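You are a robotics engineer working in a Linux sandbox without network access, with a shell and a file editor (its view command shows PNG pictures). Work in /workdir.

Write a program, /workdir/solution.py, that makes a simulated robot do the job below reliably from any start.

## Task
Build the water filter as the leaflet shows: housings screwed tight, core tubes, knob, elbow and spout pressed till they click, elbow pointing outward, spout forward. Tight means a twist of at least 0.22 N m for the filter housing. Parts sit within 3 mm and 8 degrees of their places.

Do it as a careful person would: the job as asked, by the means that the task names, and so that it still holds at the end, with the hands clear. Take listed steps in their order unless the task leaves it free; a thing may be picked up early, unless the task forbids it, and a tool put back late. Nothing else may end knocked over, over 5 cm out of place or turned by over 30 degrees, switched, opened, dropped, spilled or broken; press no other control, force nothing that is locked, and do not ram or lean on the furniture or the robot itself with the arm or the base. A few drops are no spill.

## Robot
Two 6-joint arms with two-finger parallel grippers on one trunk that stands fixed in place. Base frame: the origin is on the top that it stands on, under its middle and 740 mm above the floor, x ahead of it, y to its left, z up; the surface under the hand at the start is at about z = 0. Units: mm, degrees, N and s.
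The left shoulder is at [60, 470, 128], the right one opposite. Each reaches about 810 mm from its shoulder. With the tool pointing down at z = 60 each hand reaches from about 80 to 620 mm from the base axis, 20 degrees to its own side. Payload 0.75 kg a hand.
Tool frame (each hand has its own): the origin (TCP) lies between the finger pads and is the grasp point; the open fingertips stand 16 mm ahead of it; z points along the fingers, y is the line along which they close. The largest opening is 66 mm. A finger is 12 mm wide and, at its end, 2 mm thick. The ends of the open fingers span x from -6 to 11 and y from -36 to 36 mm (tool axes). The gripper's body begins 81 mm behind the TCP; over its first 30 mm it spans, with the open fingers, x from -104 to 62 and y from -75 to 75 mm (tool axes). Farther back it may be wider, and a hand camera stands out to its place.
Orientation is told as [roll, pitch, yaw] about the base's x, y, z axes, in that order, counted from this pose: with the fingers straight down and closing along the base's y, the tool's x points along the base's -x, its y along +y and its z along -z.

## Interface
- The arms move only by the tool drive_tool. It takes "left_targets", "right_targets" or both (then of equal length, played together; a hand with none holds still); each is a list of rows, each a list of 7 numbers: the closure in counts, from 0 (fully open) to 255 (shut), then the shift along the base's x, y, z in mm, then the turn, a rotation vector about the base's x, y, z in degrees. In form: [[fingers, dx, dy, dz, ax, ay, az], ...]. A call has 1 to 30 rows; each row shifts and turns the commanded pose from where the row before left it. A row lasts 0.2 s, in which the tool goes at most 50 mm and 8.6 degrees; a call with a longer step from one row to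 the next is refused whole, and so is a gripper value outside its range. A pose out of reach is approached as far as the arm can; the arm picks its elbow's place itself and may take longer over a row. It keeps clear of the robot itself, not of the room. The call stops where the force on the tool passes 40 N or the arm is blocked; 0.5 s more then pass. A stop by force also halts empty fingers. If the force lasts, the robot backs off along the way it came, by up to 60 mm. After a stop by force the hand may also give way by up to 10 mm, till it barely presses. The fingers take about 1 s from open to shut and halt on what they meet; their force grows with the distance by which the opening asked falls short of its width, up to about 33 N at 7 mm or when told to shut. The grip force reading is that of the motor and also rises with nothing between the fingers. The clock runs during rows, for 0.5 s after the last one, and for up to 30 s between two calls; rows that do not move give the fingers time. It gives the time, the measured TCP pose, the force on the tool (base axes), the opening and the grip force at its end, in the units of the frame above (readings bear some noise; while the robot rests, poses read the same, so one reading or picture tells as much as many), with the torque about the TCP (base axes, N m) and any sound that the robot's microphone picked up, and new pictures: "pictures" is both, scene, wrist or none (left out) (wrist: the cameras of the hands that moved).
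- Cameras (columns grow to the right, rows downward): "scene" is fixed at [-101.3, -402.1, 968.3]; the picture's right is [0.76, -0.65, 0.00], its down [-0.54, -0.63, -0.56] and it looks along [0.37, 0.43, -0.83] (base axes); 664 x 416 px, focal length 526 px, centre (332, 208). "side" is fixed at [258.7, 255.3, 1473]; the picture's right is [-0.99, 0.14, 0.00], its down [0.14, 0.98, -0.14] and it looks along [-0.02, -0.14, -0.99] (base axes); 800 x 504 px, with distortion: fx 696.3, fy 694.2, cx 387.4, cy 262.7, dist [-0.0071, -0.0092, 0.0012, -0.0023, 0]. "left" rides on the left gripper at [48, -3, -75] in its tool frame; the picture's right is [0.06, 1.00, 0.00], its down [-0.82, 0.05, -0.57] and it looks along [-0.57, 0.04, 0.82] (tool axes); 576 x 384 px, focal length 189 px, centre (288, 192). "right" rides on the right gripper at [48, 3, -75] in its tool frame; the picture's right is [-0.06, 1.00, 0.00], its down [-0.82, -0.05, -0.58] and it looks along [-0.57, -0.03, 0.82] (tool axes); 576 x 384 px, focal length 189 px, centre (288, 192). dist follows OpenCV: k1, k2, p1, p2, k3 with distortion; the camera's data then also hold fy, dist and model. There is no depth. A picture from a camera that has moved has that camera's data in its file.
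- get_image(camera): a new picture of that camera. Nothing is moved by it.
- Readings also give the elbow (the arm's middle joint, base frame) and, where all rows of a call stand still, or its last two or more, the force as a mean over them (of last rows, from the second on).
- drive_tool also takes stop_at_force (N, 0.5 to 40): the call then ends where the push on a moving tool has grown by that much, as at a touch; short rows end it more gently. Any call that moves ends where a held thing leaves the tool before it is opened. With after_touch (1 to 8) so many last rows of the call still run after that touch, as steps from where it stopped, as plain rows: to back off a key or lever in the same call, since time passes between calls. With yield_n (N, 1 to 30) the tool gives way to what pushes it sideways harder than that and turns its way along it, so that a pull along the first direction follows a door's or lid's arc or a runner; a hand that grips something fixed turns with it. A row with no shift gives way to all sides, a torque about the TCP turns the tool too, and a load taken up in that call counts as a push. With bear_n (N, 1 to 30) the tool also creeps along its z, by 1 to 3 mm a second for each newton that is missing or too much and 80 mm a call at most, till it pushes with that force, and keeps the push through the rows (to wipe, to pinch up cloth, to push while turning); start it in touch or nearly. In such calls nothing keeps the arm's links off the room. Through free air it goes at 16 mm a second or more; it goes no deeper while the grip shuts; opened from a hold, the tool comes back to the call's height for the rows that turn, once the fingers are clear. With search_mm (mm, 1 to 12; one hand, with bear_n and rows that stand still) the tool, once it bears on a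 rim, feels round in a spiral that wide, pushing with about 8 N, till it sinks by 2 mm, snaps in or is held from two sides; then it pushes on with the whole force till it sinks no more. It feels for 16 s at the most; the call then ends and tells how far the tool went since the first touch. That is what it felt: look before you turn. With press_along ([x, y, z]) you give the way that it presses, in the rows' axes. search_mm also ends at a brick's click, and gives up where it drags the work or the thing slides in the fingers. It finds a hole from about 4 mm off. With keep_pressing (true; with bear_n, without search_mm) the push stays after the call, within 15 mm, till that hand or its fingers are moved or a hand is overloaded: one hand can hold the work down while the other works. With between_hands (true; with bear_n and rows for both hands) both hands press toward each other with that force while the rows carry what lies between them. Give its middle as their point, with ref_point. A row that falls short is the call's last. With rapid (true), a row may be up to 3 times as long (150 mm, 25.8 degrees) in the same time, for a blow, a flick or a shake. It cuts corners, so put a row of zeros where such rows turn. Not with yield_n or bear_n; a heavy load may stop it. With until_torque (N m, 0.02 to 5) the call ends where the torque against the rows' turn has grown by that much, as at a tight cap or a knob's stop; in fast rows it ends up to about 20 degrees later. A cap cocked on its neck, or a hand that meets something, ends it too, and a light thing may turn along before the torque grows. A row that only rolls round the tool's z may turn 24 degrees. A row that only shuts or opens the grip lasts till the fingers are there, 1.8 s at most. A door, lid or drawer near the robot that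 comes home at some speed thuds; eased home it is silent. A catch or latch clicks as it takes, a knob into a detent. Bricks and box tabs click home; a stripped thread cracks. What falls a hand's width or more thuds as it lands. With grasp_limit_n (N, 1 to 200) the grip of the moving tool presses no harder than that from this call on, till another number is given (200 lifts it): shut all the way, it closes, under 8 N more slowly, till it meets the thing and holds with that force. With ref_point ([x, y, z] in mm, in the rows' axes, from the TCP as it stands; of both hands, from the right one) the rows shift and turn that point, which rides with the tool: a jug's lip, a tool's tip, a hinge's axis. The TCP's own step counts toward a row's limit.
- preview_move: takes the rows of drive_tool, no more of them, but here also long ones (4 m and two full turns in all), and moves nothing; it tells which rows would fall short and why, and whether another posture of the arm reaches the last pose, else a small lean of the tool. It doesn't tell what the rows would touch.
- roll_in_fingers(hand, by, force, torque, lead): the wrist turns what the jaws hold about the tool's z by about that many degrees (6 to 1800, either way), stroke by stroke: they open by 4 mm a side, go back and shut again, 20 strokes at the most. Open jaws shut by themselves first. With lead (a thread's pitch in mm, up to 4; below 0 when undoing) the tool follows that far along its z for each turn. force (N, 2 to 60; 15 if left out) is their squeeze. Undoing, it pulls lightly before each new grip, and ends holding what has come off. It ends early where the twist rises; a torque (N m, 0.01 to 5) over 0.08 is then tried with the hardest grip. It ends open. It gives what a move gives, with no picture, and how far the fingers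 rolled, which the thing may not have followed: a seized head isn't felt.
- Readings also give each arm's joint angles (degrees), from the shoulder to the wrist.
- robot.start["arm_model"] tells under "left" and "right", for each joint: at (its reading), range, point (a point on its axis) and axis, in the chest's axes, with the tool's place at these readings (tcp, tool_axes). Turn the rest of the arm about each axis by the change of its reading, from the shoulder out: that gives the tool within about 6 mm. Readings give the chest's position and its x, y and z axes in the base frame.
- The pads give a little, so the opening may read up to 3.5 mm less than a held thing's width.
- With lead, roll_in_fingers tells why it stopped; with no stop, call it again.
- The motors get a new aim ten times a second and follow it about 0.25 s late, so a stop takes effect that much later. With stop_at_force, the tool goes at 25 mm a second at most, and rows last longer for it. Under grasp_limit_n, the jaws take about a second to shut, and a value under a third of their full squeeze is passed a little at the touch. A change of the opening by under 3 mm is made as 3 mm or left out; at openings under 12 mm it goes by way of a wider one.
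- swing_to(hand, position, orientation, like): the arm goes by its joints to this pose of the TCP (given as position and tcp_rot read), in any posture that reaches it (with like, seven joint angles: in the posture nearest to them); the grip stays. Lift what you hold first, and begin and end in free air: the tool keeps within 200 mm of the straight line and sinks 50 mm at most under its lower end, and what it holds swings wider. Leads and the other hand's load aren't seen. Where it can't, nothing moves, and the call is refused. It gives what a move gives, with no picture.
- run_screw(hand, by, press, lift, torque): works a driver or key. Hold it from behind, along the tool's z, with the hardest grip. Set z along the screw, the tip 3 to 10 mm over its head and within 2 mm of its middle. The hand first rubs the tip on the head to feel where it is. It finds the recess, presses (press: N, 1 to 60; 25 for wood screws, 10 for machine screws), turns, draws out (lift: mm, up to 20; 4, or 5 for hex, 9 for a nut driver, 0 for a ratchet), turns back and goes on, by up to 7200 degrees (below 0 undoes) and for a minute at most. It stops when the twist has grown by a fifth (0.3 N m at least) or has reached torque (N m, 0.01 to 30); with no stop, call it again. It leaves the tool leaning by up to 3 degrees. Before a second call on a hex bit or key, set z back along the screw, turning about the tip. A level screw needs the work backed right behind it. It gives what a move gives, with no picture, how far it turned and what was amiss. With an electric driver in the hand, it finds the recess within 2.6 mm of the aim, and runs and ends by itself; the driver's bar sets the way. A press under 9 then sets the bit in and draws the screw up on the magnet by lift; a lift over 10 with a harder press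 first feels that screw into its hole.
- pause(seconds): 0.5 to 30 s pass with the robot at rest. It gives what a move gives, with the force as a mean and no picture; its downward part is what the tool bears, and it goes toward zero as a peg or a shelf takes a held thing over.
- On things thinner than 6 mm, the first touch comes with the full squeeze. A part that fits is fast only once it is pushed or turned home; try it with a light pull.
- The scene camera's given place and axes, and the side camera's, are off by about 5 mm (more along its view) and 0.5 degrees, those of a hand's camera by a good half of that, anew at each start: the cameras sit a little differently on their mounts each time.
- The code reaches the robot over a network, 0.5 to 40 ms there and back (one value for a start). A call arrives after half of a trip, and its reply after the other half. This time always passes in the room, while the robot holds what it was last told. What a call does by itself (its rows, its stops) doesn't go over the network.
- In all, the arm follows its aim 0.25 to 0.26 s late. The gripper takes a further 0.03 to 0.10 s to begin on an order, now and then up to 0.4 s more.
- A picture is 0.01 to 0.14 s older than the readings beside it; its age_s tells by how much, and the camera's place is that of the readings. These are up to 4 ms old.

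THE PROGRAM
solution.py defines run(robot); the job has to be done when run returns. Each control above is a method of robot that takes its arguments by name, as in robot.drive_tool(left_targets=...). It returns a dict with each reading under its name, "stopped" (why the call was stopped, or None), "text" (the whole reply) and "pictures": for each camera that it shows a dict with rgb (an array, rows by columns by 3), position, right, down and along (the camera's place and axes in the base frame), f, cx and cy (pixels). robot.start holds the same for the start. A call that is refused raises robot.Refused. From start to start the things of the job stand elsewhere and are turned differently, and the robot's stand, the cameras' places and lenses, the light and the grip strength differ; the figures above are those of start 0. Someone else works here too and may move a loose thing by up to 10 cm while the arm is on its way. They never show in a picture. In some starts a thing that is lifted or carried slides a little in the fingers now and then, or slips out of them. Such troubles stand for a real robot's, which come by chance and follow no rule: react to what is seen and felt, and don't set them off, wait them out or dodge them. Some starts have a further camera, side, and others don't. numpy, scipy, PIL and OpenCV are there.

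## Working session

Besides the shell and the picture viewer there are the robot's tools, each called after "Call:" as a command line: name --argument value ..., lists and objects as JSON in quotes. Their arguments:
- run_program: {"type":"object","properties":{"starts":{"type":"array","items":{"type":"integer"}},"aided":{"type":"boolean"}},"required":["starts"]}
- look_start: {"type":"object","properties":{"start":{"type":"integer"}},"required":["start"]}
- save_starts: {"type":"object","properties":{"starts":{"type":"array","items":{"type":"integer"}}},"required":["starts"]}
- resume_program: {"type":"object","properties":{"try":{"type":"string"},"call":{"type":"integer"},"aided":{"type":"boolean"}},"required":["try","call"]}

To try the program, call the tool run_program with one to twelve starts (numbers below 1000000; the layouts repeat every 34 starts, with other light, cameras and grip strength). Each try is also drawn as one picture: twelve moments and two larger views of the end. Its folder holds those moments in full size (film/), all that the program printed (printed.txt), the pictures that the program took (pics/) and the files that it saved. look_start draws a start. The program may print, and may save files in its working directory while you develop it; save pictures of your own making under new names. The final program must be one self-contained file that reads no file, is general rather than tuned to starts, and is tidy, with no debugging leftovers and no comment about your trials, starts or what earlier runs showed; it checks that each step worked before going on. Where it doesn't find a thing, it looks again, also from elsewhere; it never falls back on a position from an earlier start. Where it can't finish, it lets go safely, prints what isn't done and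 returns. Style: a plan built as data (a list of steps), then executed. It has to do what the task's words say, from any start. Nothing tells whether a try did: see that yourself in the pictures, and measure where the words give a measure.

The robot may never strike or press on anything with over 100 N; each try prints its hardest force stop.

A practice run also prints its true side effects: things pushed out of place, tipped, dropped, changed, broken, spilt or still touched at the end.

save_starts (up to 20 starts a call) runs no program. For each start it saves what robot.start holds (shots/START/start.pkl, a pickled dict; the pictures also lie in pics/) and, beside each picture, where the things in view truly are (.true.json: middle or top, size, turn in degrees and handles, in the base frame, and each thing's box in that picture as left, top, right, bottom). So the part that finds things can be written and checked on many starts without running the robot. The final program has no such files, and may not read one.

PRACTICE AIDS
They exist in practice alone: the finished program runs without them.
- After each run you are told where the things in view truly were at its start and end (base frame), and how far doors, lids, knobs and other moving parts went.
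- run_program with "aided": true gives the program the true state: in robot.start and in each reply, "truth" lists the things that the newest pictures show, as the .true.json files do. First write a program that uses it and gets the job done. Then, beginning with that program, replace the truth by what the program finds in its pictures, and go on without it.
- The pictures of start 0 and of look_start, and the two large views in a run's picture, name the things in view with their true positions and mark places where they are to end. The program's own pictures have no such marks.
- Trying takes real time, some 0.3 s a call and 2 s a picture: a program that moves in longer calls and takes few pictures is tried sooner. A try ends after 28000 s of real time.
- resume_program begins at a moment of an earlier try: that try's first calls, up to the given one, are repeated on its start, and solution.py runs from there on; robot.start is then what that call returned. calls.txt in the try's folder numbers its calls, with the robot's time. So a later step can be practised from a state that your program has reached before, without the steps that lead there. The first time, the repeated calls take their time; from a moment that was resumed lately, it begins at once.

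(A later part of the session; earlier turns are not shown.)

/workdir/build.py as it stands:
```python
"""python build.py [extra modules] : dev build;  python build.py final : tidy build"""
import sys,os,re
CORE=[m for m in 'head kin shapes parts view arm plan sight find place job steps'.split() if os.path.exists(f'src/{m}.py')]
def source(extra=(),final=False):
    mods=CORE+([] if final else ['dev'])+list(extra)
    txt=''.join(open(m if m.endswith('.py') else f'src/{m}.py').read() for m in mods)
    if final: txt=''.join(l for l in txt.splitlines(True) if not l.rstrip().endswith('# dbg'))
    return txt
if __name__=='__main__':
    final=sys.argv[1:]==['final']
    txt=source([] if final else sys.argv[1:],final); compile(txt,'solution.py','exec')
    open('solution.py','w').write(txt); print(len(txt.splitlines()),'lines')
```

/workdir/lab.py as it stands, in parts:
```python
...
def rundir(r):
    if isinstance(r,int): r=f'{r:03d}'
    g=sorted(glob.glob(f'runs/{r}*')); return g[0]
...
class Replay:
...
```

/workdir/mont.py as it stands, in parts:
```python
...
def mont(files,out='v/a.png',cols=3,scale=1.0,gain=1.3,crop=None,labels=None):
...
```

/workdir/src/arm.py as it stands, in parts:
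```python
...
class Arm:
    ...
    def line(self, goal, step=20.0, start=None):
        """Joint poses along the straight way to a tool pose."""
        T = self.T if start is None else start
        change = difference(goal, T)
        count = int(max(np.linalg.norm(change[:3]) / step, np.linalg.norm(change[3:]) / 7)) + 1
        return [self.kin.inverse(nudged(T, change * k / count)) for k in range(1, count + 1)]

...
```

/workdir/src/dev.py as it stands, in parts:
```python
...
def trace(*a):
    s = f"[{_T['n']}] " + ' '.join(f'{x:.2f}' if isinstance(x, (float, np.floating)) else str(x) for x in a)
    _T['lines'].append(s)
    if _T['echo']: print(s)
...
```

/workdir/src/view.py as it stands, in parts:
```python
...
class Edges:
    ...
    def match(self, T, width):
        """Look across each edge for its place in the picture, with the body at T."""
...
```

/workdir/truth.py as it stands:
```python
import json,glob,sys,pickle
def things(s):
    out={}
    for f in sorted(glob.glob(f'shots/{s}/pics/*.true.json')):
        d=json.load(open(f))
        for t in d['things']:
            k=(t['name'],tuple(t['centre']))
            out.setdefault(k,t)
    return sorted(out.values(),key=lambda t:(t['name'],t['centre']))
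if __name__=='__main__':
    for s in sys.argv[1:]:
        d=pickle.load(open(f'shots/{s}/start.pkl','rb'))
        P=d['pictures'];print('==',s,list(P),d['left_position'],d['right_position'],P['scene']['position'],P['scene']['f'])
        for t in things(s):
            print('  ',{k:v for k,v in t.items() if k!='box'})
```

```bash
cd /workdir && cat > t86.py <<'E'
exec(open('lab.py').read())
ims=[];labs=[]
for run,calls in (('028_start70',(99,100,123,166,167)),('028_start68',(124,125,142,143,160))):
    R=Replay(rundir(run))
    for c in calls:
        f=[f for (i,cam),f in R.files.items() if i==c][0]
        im=cv2.imread(f);im=np.clip(im*(150/np.percentile(im,70)),0,255).astype('uint8')
        im=(255*(im/255.)**0.7).astype('uint8')
        im=cv2.resize(im[60:300,250:340],None,fx=4,fy=4,interpolation=cv2.INTER_CUBIC)
        for y in range(0,960,40): cv2.line(im,(0,y),(10,y),(0,255,255))
        ims.append(im);labs.append(str(c))
mont(ims[:5],labels=labs[:5],cols=5,scale=1,gain=1)
import shutil;shutil.copy('v/a.png','v/b.png')
mont(ims[5:],labels=labs[5:],cols=5,scale=1,gain=1)
E
python t86.py
```

```text
(no output)
```

View /workdir/v/b.png

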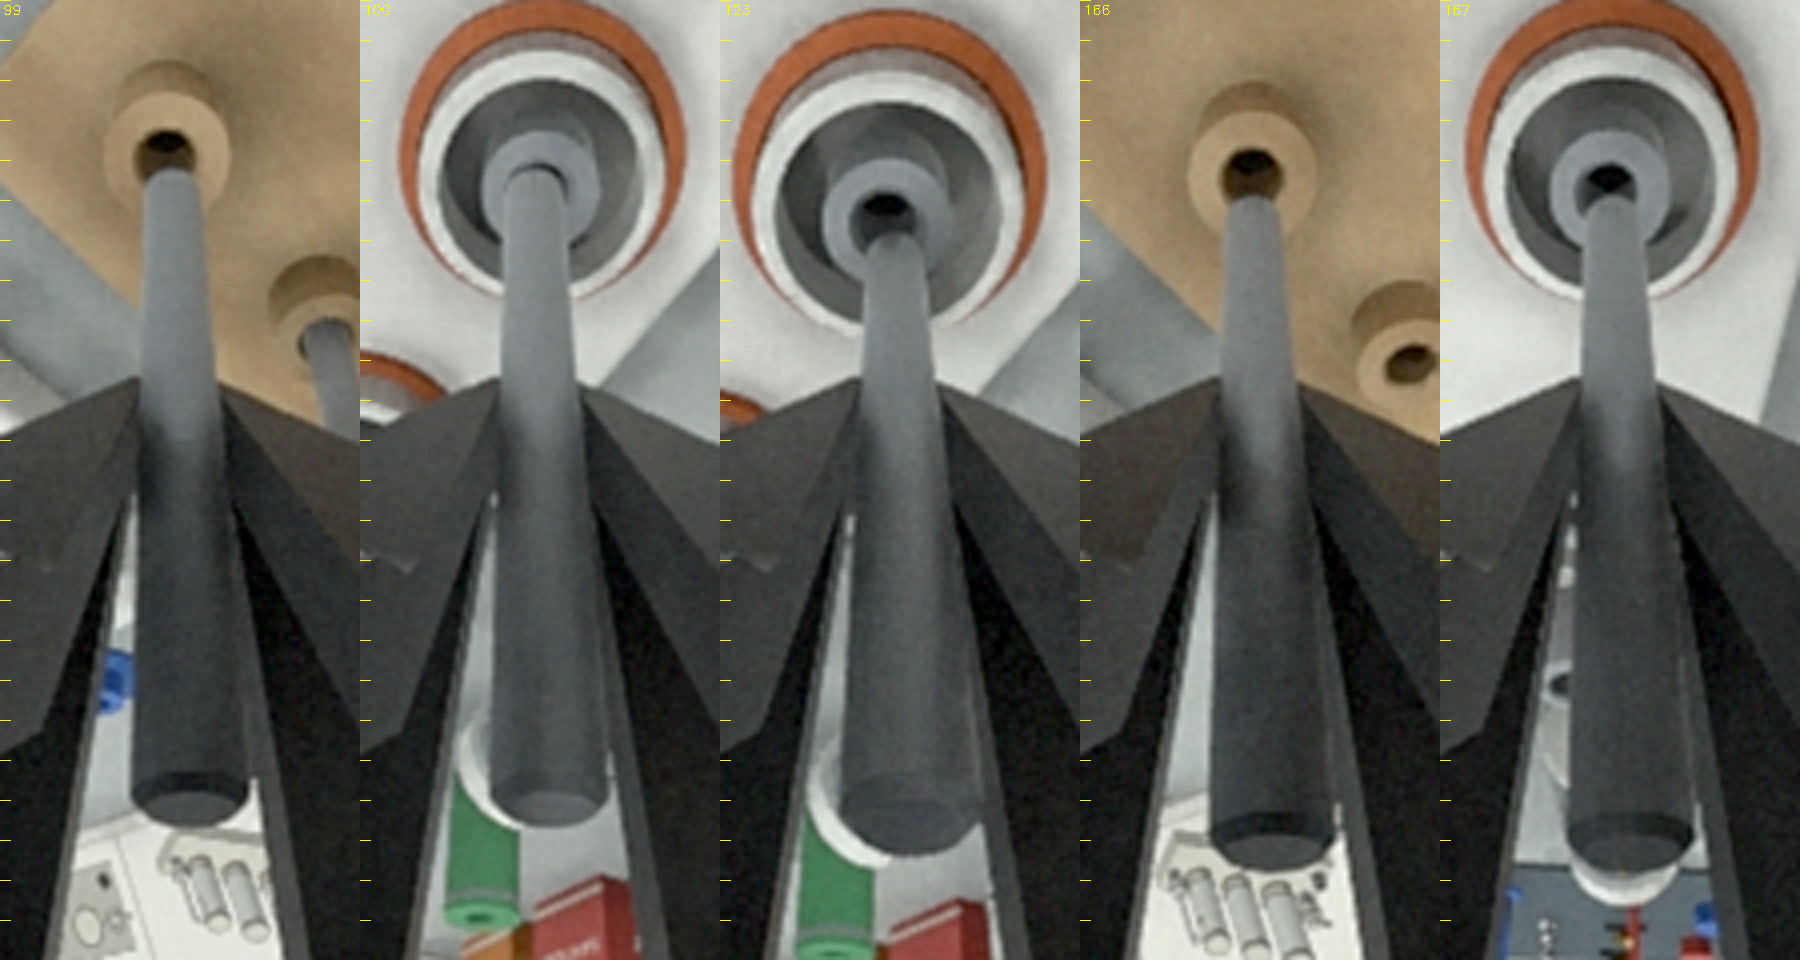

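View /workdir/v/a.png

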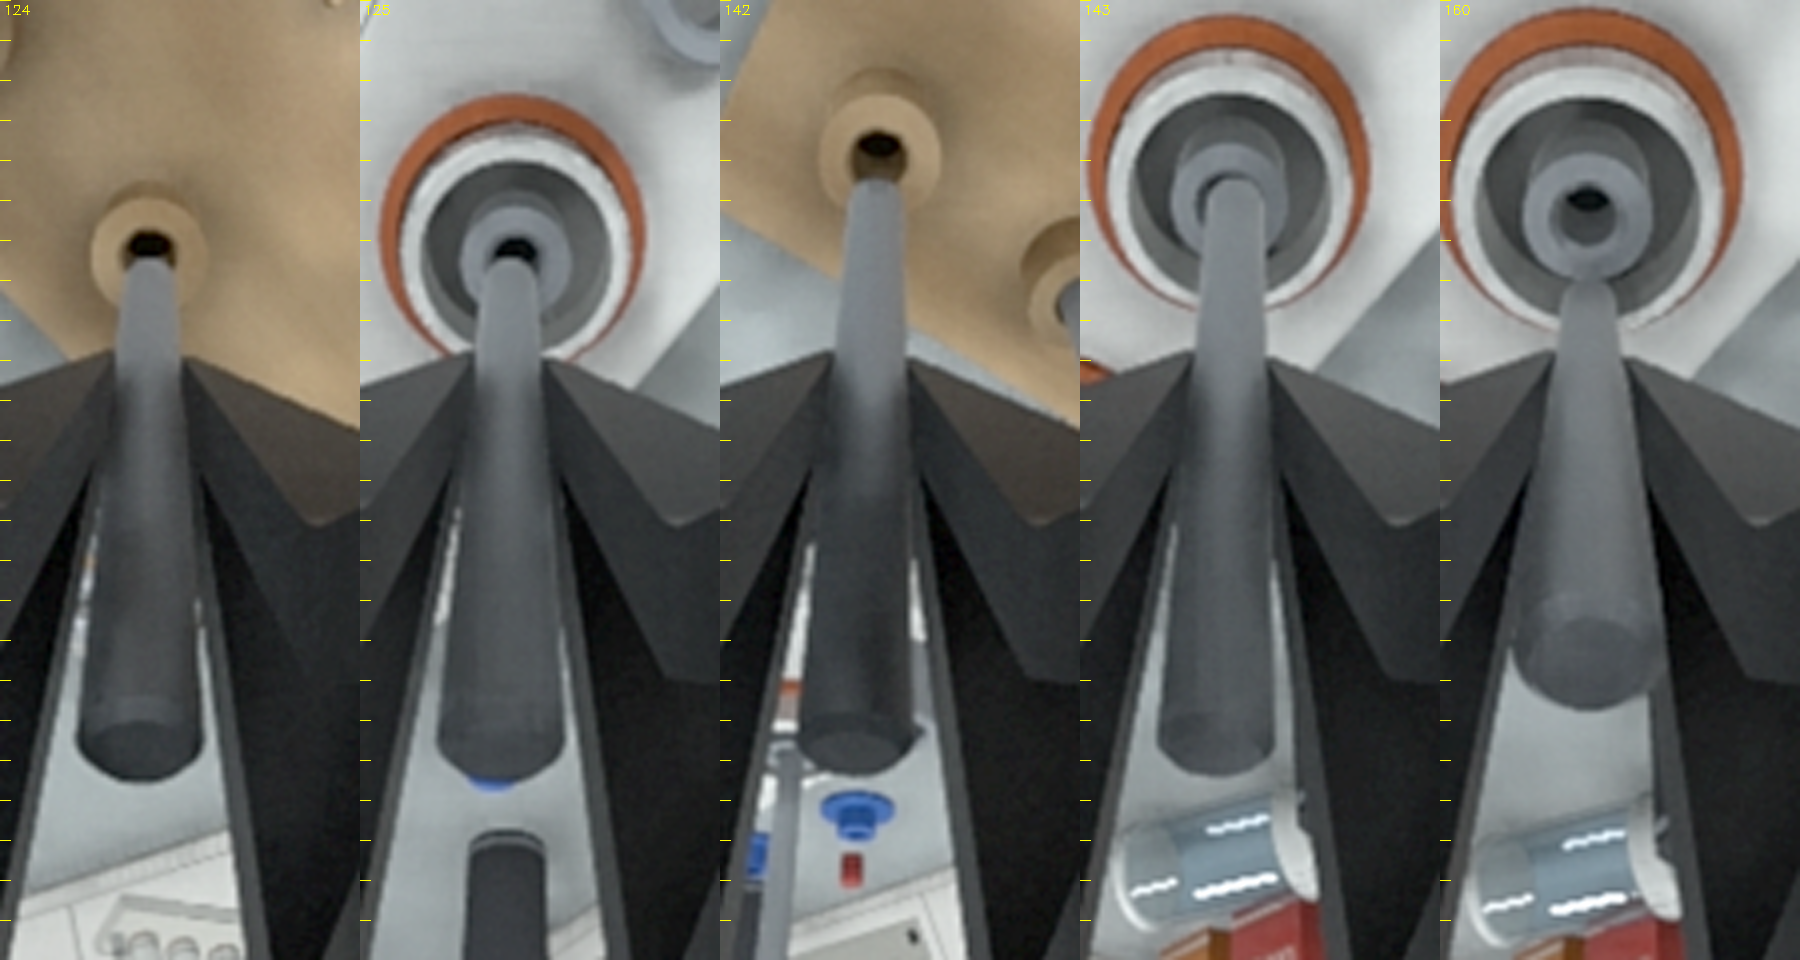

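```bash
cd /workdir && cat > t87.py <<'E'
import glob,re,sys,numpy as np
def nums(s): return [float(x) for x in re.findall(r'-?\d+\.?\d*',s)]
for d in sorted(glob.glob('runs/02[568]_*')):
    L=open(d+'/trace.txt').read().split('\n');step='';cur=[]
    for l in L:
        m=re.match(r'\[(\d+)\] (\w+) ?(.*)',l)
        if not m: continue
        n,k,r=m.groups()
        if k=='STEP':
            if cur: print(d[5:],' '.join(cur))
            step=r;cur=[];continue
        if 'core tube' not in step: continue
        if k=='choose': cur.append('| '+' '.join(r.split()[3:7]))
        if k=='held':
            a=re.findall(r'\[(.*?)\]',r);v=nums(a[0]);sc=nums(r.split('[')[0])[-1]
            cur.append(f"H{'S' if 'SLID' in r else ''}{sc:.2f}({v[0]:.1f},{v[2]:.1f})")
        if k=='rubbed': v=nums(r);cur.append(f'R{v[3]:.0f}')
        if k=='enter': v=nums(r);cur.append(f'E{v[2]:.0f}')
        if k=='pressed': v=nums(r);cur.append(f"P{v[0]:.0f}:{v[3]:.0f}{'!' if 'snap' in r else ''}")
        if k=='TROUBLE': cur.append('TROUBLE')
E
python t87.py | cut -c1-220
```

```text
025_start15 | left 0.00 66 0 H0.41(0.3,-0.4) H0.52(0.3,-0.3) R39 E39 P6:28!
025_start15 | left 0.16 66 10 | left 0.17 66 10 H0.39(-1.5,0.5) H0.50(0.1,-0.1) R42 E36 P6:28!
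025_start15 | left 1.93 66 30 H0.46(-0.1,0.1) H0.59(-0.1,0.0) E37 P6:29!
025_start16 | left 0.00 66 0 H0.25(-0.0,0.1) H0.44(0.1,-0.0) R39 E39 P6:28!
025_start16 | left 0.67 66 20 H0.49(0.5,-0.3) H0.63(-0.3,-0.5) R39 E39 P6:30!
025_start16 | left 6.31 66 30 H0.63(-0.1,0.3) H0.60(0.8,0.7) E39 P6:29!
025_start17 | left 0.00 66 0 H0.45(0.1,-0.1) H0.49(0.1,-0.2) R36 E36 P6:29!
025_start17 | left 0.00 66 0 H0.43(0.7,-0.2) H0.52(0.4,-0.2) R35 E35 P6:29!
025_start17 | left 0.17 66 10 H0.50(0.1,0.2) H0.46(0.1,-0.1) E39 P6:29!
025_start19 | left 0.00 66 0 H0.23(0.5,0.1) H0.51(0.1,-0.0) E39 P6:29!
025_start19 | left 0.16 66 10 H0.46(-0.2,-0.1) H0.39(-0.1,-0.5) E37 P6:30!
025_start19 | left 1.96 66 30 H0.72(-0.0,-0.1) H0.55(0.3,-0.2) E39 P6:29!
025_start20 | left 0.00 66 0 H0.36(-0.3,-0.1) H0.31(0.1,-0.1) R42 E39 P6:28!
025_start20 | left 0.17 66 10 H0.53(-0.0,-0.1) H0.56(0.7,0.7) E39 P6:30 P10:29!
025_start20 | left 1.94 66 30 H0.72(-0.4,-0.0) H0.69(0.3,-0.1) E39 P6:29!
025_start21 | left 0.00 66 0 H0.38(0.0,0.1) H0.58(0.2,-0.2) E38 P6:29!
025_start21 | left 0.00 66 0 H0.39(-0.2,-0.1) H0.43(0.2,-0.1) E38 P6:30 P10:29!
025_start21 | left 0.67 66 20 H0.46(-0.8,0.3) H0.58(-0.1,0.1) E35 P6:30 P10:29!
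025_start22 | left 0.00 66 0 H0.46(-0.9,-0.5) H0.48(0.3,-0.4) E36 P6:28!
025_start22 | left 0.16 66 10 | left 0.17 66 10 H0.47(-0.5,0.2) H0.58(0.1,-0.1) E38 P6:31 P10:30!
025_start22 | left 1.95 66 30 H0.67(-0.5,-0.0) H0.63(0.5,-0.3) E38 P6:30!
025_start24 | left 0.00 66 0 H0.30(0.1,0.0) H0.43(0.1,0.1) E37 P6:29!
025_start24 | left 0.00 66 0 H0.38(-0.2,0.1) H0.48(0.1,-0.2) R40 E37 P6:30 P6:29!
025_start24 | left 0.00 66 0 H0.08(0.2,0.0) H0.46(-0.2,-0.1) E37 P6:32 P10:31!
025_start25 | left 0.66 66 20 H0.60(-0.4,0.2) H0.57(0.0,-0.5) E39 P6:28 P6:27!
025_start25 | left 0.00 66 0 H0.53(-0.0,-0.2) H0.53(0.2,-0.2) E38 P6:29!
025_start25 | left 0.00 66 0 H0.45(-0.1,-0.1) H0.50(0.2,-0.2) E39 P6:28!
025_start26 | left 0.00 66 0 H0.27(0.8,0.3) H0.59(-0.2,-0.0) E39 P6:29!
025_start26 | left 0.00 66 0 H0.39(-0.1,-0.1) H0.50(0.2,-0.2) E39 P6:29!
025_start26 | left 0.51 66 10 H0.41(-0.5,1.1) H0.44(-0.0,0.1) E35 P6:29!
025_start28 | left 0.00 66 0 H0.30(0.5,-0.2) H0.34(0.6,-0.4) R41 E38 P6:29!
025_start28 | left 0.17 66 10 H0.52(-0.3,-0.3) H0.52(0.3,-0.3) R39 E37 P6:29!
025_start28 | left 2.36 66 30 H0.73(-0.2,-0.1) H0.60(0.0,-0.1) E39 P6:29!
025_start29 | left 0.00 66 0 H0.49(0.1,-0.1) H0.55(0.1,-0.1) E39 P6:29!
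025_start29 | left 0.00 66 0 H0.41(0.6,-0.2) H0.45(0.3,-0.3) E39 P6:30!
025_start29 | left 0.65 66 20 H0.60(-1.0,0.2) H0.65(-0.1,-0.1) E39 P6:29!
026_start31 | left 0.00 66 0 H0.53(-0.9,-0.1) H0.53(0.2,-0.3) E38 P6:29!
026_start31 | left 0.00 66 0 H0.47(-0.2,0.1) H0.59(0.2,-0.1) E39 P6:29!
026_start31 | left 0.00 66 0 H0.31(-0.5,0.4) H0.54(0.1,-0.0) E38 P6:29!
026_start32 | left 0.00 66 0 H0.50(-0.6,-0.4) H0.57(0.3,-0.2) E38 P6:30 P10:29!
026_start32 | left 0.16 66 10 H0.59(-0.9,0.2) H0.55(0.7,-0.2) E38 P6:31 P10:30!
026_start32 | left 1.96 66 30 H0.60(-0.2,-0.3) H0.68(0.2,-0.1) E35 P6:30!
026_start35 | left 0.00 66 0 H0.38(-0.2,-0.1) H0.51(0.1,-0.0) E38 P6:28!
026_start35 | left 0.00 66 0 H0.33(0.3,-0.4) H0.53(0.1,-0.2) E39 P6:29!
026_start35 | left 0.68 66 20 H0.52(-0.9,-0.2) H0.53(0.2,-0.1) E38 P6:28 P6:27!
026_start37 | left 0.00 66 0 H0.25(0.5,0.0) H0.49(0.3,-0.3) E36 P6:29!
026_start37 | left 0.17 66 10 | left 0.17 66 10 | left 0.20 66 10 | left 0.21 66 10 | left 0.25 66 10 H0.55(0.6,0.2) H0.53(0.2,0.0) E39 P6:29 P10:28!
026_start37 | left 1.95 66 30 H0.57(-0.4,0.6) H0.66(0.5,-0.3) E39 P6:29!
026_start39 | left 0.00 66 0 H0.30(-0.2,0.1) H0.51(0.5,-0.3) E39 P6:28!
026_start39 | left 0.66 66 20 H0.62(-0.5,-0.7) H0.69(-0.2,-0.3) E38 P6:29!
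026_start39 | left 5.04 66 30 H0.73(-0.3,0.1) H0.71(0.2,-0.1) E38 P6:28!
026_start40 | left 0.17 66 10 H0.46(-0.1,0.1) H0.53(0.4,-0.2) E38 P6:30 P10:29!
026_start40 | left 0.17 66 10 H0.47(-0.7,0.0) H0.54(0.6,0.1) R40 E37 P6:28!
026_start40 | left 0.66 66 20 H0.63(-0.5,0.4) H0.63(-0.1,-0.5) E39 P6:29!
026_start41 | left 0.00 66 0 H0.50(-0.3,-0.3) H0.32(-0.0,-0.1) E39 P6:29 P6:28!
026_start41 | left 0.00 66 0 H0.47(-0.0,-0.2) H0.56(0.4,-0.3) E38 P6:29!
026_start41 | left 0.00 66 0 H0.42(0.1,-0.2) H0.44(-0.1,0.0) E38 P6:30 P10:29!
026_start42 | left 0.00 66 0 H0.32(-0.0,0.0) H0.51(0.1,-0.1) E38 P6:29!
026_start42 | left 0.00 66 0 H0.29(-0.3,-0.0) H0.49(-0.2,0.1) E37 P6:29!
026_start42 | left 0.17 66 10 H0.52(-0.2,0.2) H0.48(-0.1,-0.1) E39 P6:30 P10:29!
026_start47 | left 0.00 66 0 H0.49(-0.0,-0.3) H0.50(0.2,-0.1) E38 P6:28!
026_start47 | left 0.01 66 0 H0.41(-0.2,0.0) H0.40(0.1,-0.1) E38 P6:30 P10:29!
026_start47 | left 1.97 66 30 H0.68(0.2,0.1) H0.68(0.4,1.1) E39 P6:29 P6:28!
026_start52 | left 0.00 66 0 H0.36(0.1,0.1) H0.46(0.6,-0.2) E39 P6:28!
026_start52 | left 0.00 66 0 H0.21(-0.2,0.1) H0.37(0.4,-0.1) R38 E38 P6:28!
026_start52 | left 0.67 66 20 HS0.48(0.5,-0.3) H0.58(0.1,-0.2) E39 P6:29!
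026_start57 | left 0.17 66 10 | left 0.18 66 10 H0.44(0.1,0.3) H0.43(0.0,-0.2) E38 P6:29 P10:28!
026_start57 | left 0.00 66 0 H0.41(0.0,-0.2) H0.31(0.9,-0.3) R41 E38 P6:29!
026_start57 | left 0.00 66 0 | left 0.01 66 0 H0.20(0.1,0.1) H0.45(0.2,-0.2) E38 P6:28!
026_start67 | left 0.00 66 0 H0.43(-0.3,-0.1) H0.54(0.4,-0.3) R38 E38 P6:29!
026_start67 | left 0.66 66 20 H0.57(-0.3,-0.2) H0.59(0.1,-0.2) E36 P6:29!
026_start67 | left 4.37 66 30 H0.66(0.9,-0.4) H0.62(-0.0,0.0) E36 P6:30 P10:29!
028_start101 | left 0.00 66 0 H0.43(0.2,0.1) H0.51(0.5,-0.2) E39 P6:30 P10:29!
028_start101 | left 0.66 66 20 H0.50(-1.0,-0.5) H0.63(-0.1,-0.1) E37 P6:29!
028_start101 | left 4.45 66 30 H0.65(0.0,-0.2) H0.64(0.3,-0.1) E38 P6:29!
028_start65 | left 0.00 66 0 H0.29(-0.1,-0.0) H0.38(0.1,-0.1) E39 P6:29!
028_start65 | left 0.00 66 0 H0.33(-0.1,-0.0) H0.65(0.6,0.6) E38 P6:30!
028_start65 | left 0.00 66 0 H0.40(0.1,0.3) H0.48(0.1,-0.0) E37 P6:30!
028_start68 | left 0.00 66 0 H0.30(-0.1,-0.2) H0.47(0.1,-0.0) E39 P6:28!
028_start68 | left 0.17 66 10 H0.38(0.1,-0.1) H0.50(1.2,0.6) R44 R38 E38 P6:37 P6:37 HS0.19(0.3,0.4) P10:22 HS0.18(-0.3,0.1) TROUBLE H0.19(0.7,0.1) E39 P6:24 H0.21(-0.4,-0.0) HS0.15(-0.3,0.0) TROUBLE H0.08(-0.5,-0.1) | l
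028_start68 TROUBLE | left 19.49 70 -75 H0.74(-1.0,0.3) H0.65(-0.7,-0.0) E38 P6:28!
028_start69 | left 0.00 66 0 H0.48(0.1,-0.3) H0.53(0.0,-0.2) E37 P6:28!
028_start69 | left 0.00 66 0 H0.47(0.2,-0.1) H0.53(0.3,-0.2) E37 P6:29!
028_start69 | left 0.67 66 20 H0.60(-0.1,-0.2) H0.58(-0.1,0.0) E39 P6:28!
028_start70 | left 0.00 66 0 H0.46(0.4,-0.1) H0.48(0.0,-0.1) R37 E37 P6:29!
028_start70 | left 0.17 66 10 H0.60(0.1,-0.1) H0.48(1.9,0.4) R43 R41 E41 P6:40 H0.41(-0.7,-0.4) P10:38 P10:36 P10:34 P10:33 P14:27 P14:15 HS0.14(-1.0,-0.4) TROUBLE H0.22(-0.2,-0.4) E39 P6:14 H0.27(0.1,-0.0) TROUBLE HS0.1
028_start70 | left 18.83 70 -60 HS0.22(-0.3,0.4) H0.53(0.8,0.2) TROUBLE TROUBLE TROUBLE TROUBLE TROUBLE TROUBLE TROUBLE
028_start72 | left 0.00 66 0 H0.47(0.4,-0.1) H0.56(0.5,-0.3) E38 P6:29!
028_start72 | left 0.00 66 0 H0.45(0.1,-0.1) H0.55(0.3,-0.2) R38 E38 P6:29!
028_start72 | left 0.66 66 20 H0.46(-0.2,-0.1) H0.63(-0.1,0.1) E36 P6:30!
028_start77 | left 0.00 66 0 H0.53(0.1,-0.1) H0.50(0.3,-0.2) R36 E36 P6:28!
028_start77 | left 0.00 66 0 H0.50(-0.1,-0.2) H0.52(0.2,-0.2) E39 P6:29!
028_start77 | left 0.50 66 10 H0.56(0.2,-0.3) H0.51(0.2,-0.4) R35 E35 P6:29!
028_start78 | left 0.00 66 0 H0.37(0.2,0.1) H0.51(0.1,-0.0) E37 P6:29!
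028_start78 | left 0.00 66 0 H0.35(0.2,0.1) H0.53(-0.1,-0.0) E38 P6:29!
028_start78 | left 0.00 66 0 H0.41(-0.3,0.2) H0.58(0.1,-0.2) E36 P6:29!
028_start79 | left 0.00 66 0 H0.39(0.4,0.1) H0.55(0.4,-0.4) E38 P6:29!
028_start79 | left 0.00 66 0 | left 0.00 66 0 H0.45(0.3,-0.1) H0.46(0.3,-0.1) E38 P6:30 P10:29!
028_start79 | left 0.66 66 20 H0.58(-0.6,0.3) H0.58(-0.3,-1.2) E38 P6:29!
028_start80 | left 0.00 66 0 | left 0.00 66 0 H0.41(0.2,-0.7) H0.53(0.1,-0.2) E39 P6:30 P10:28!
028_start80 | left 0.00 66 0 H0.43(0.2,-0.5) H0.46(1.3,-0.6) R42 E39 P6:29!
028_start80 | left 0.17 66 10 H0.31(-0.6,-0.1) H0.43(0.1,-0.1) E38 P6:29!
028_start82 | left 0.00 66 0 H0.37(-0.0,-0.1) H0.56(0.4,-0.3) E38 P6:29!
028_start82 | left 0.67 66 20 H0.63(-1.1,0.4) H0.62(-0.1,-0.1) E38 P6:29!
028_start82 | left 4.42 66 30 H0.62(-0.4,0.2) H0.68(0.2,-0.1) E38 P6:29!
028_start91 | left 0.17 66 10 H0.46(0.2,-0.0) H0.44(0.1,0.3) E37 P6:30!
028_start91 | left 0.00 66 0 H0.47(-0.1,-0.0) H0.52(0.2,-0.1) E39 P6:29!
028_start91 | left 0.00 66 0 H0.47(0.4,-0.1) H0.52(0.3,-0.1) E38 P6:29!
```

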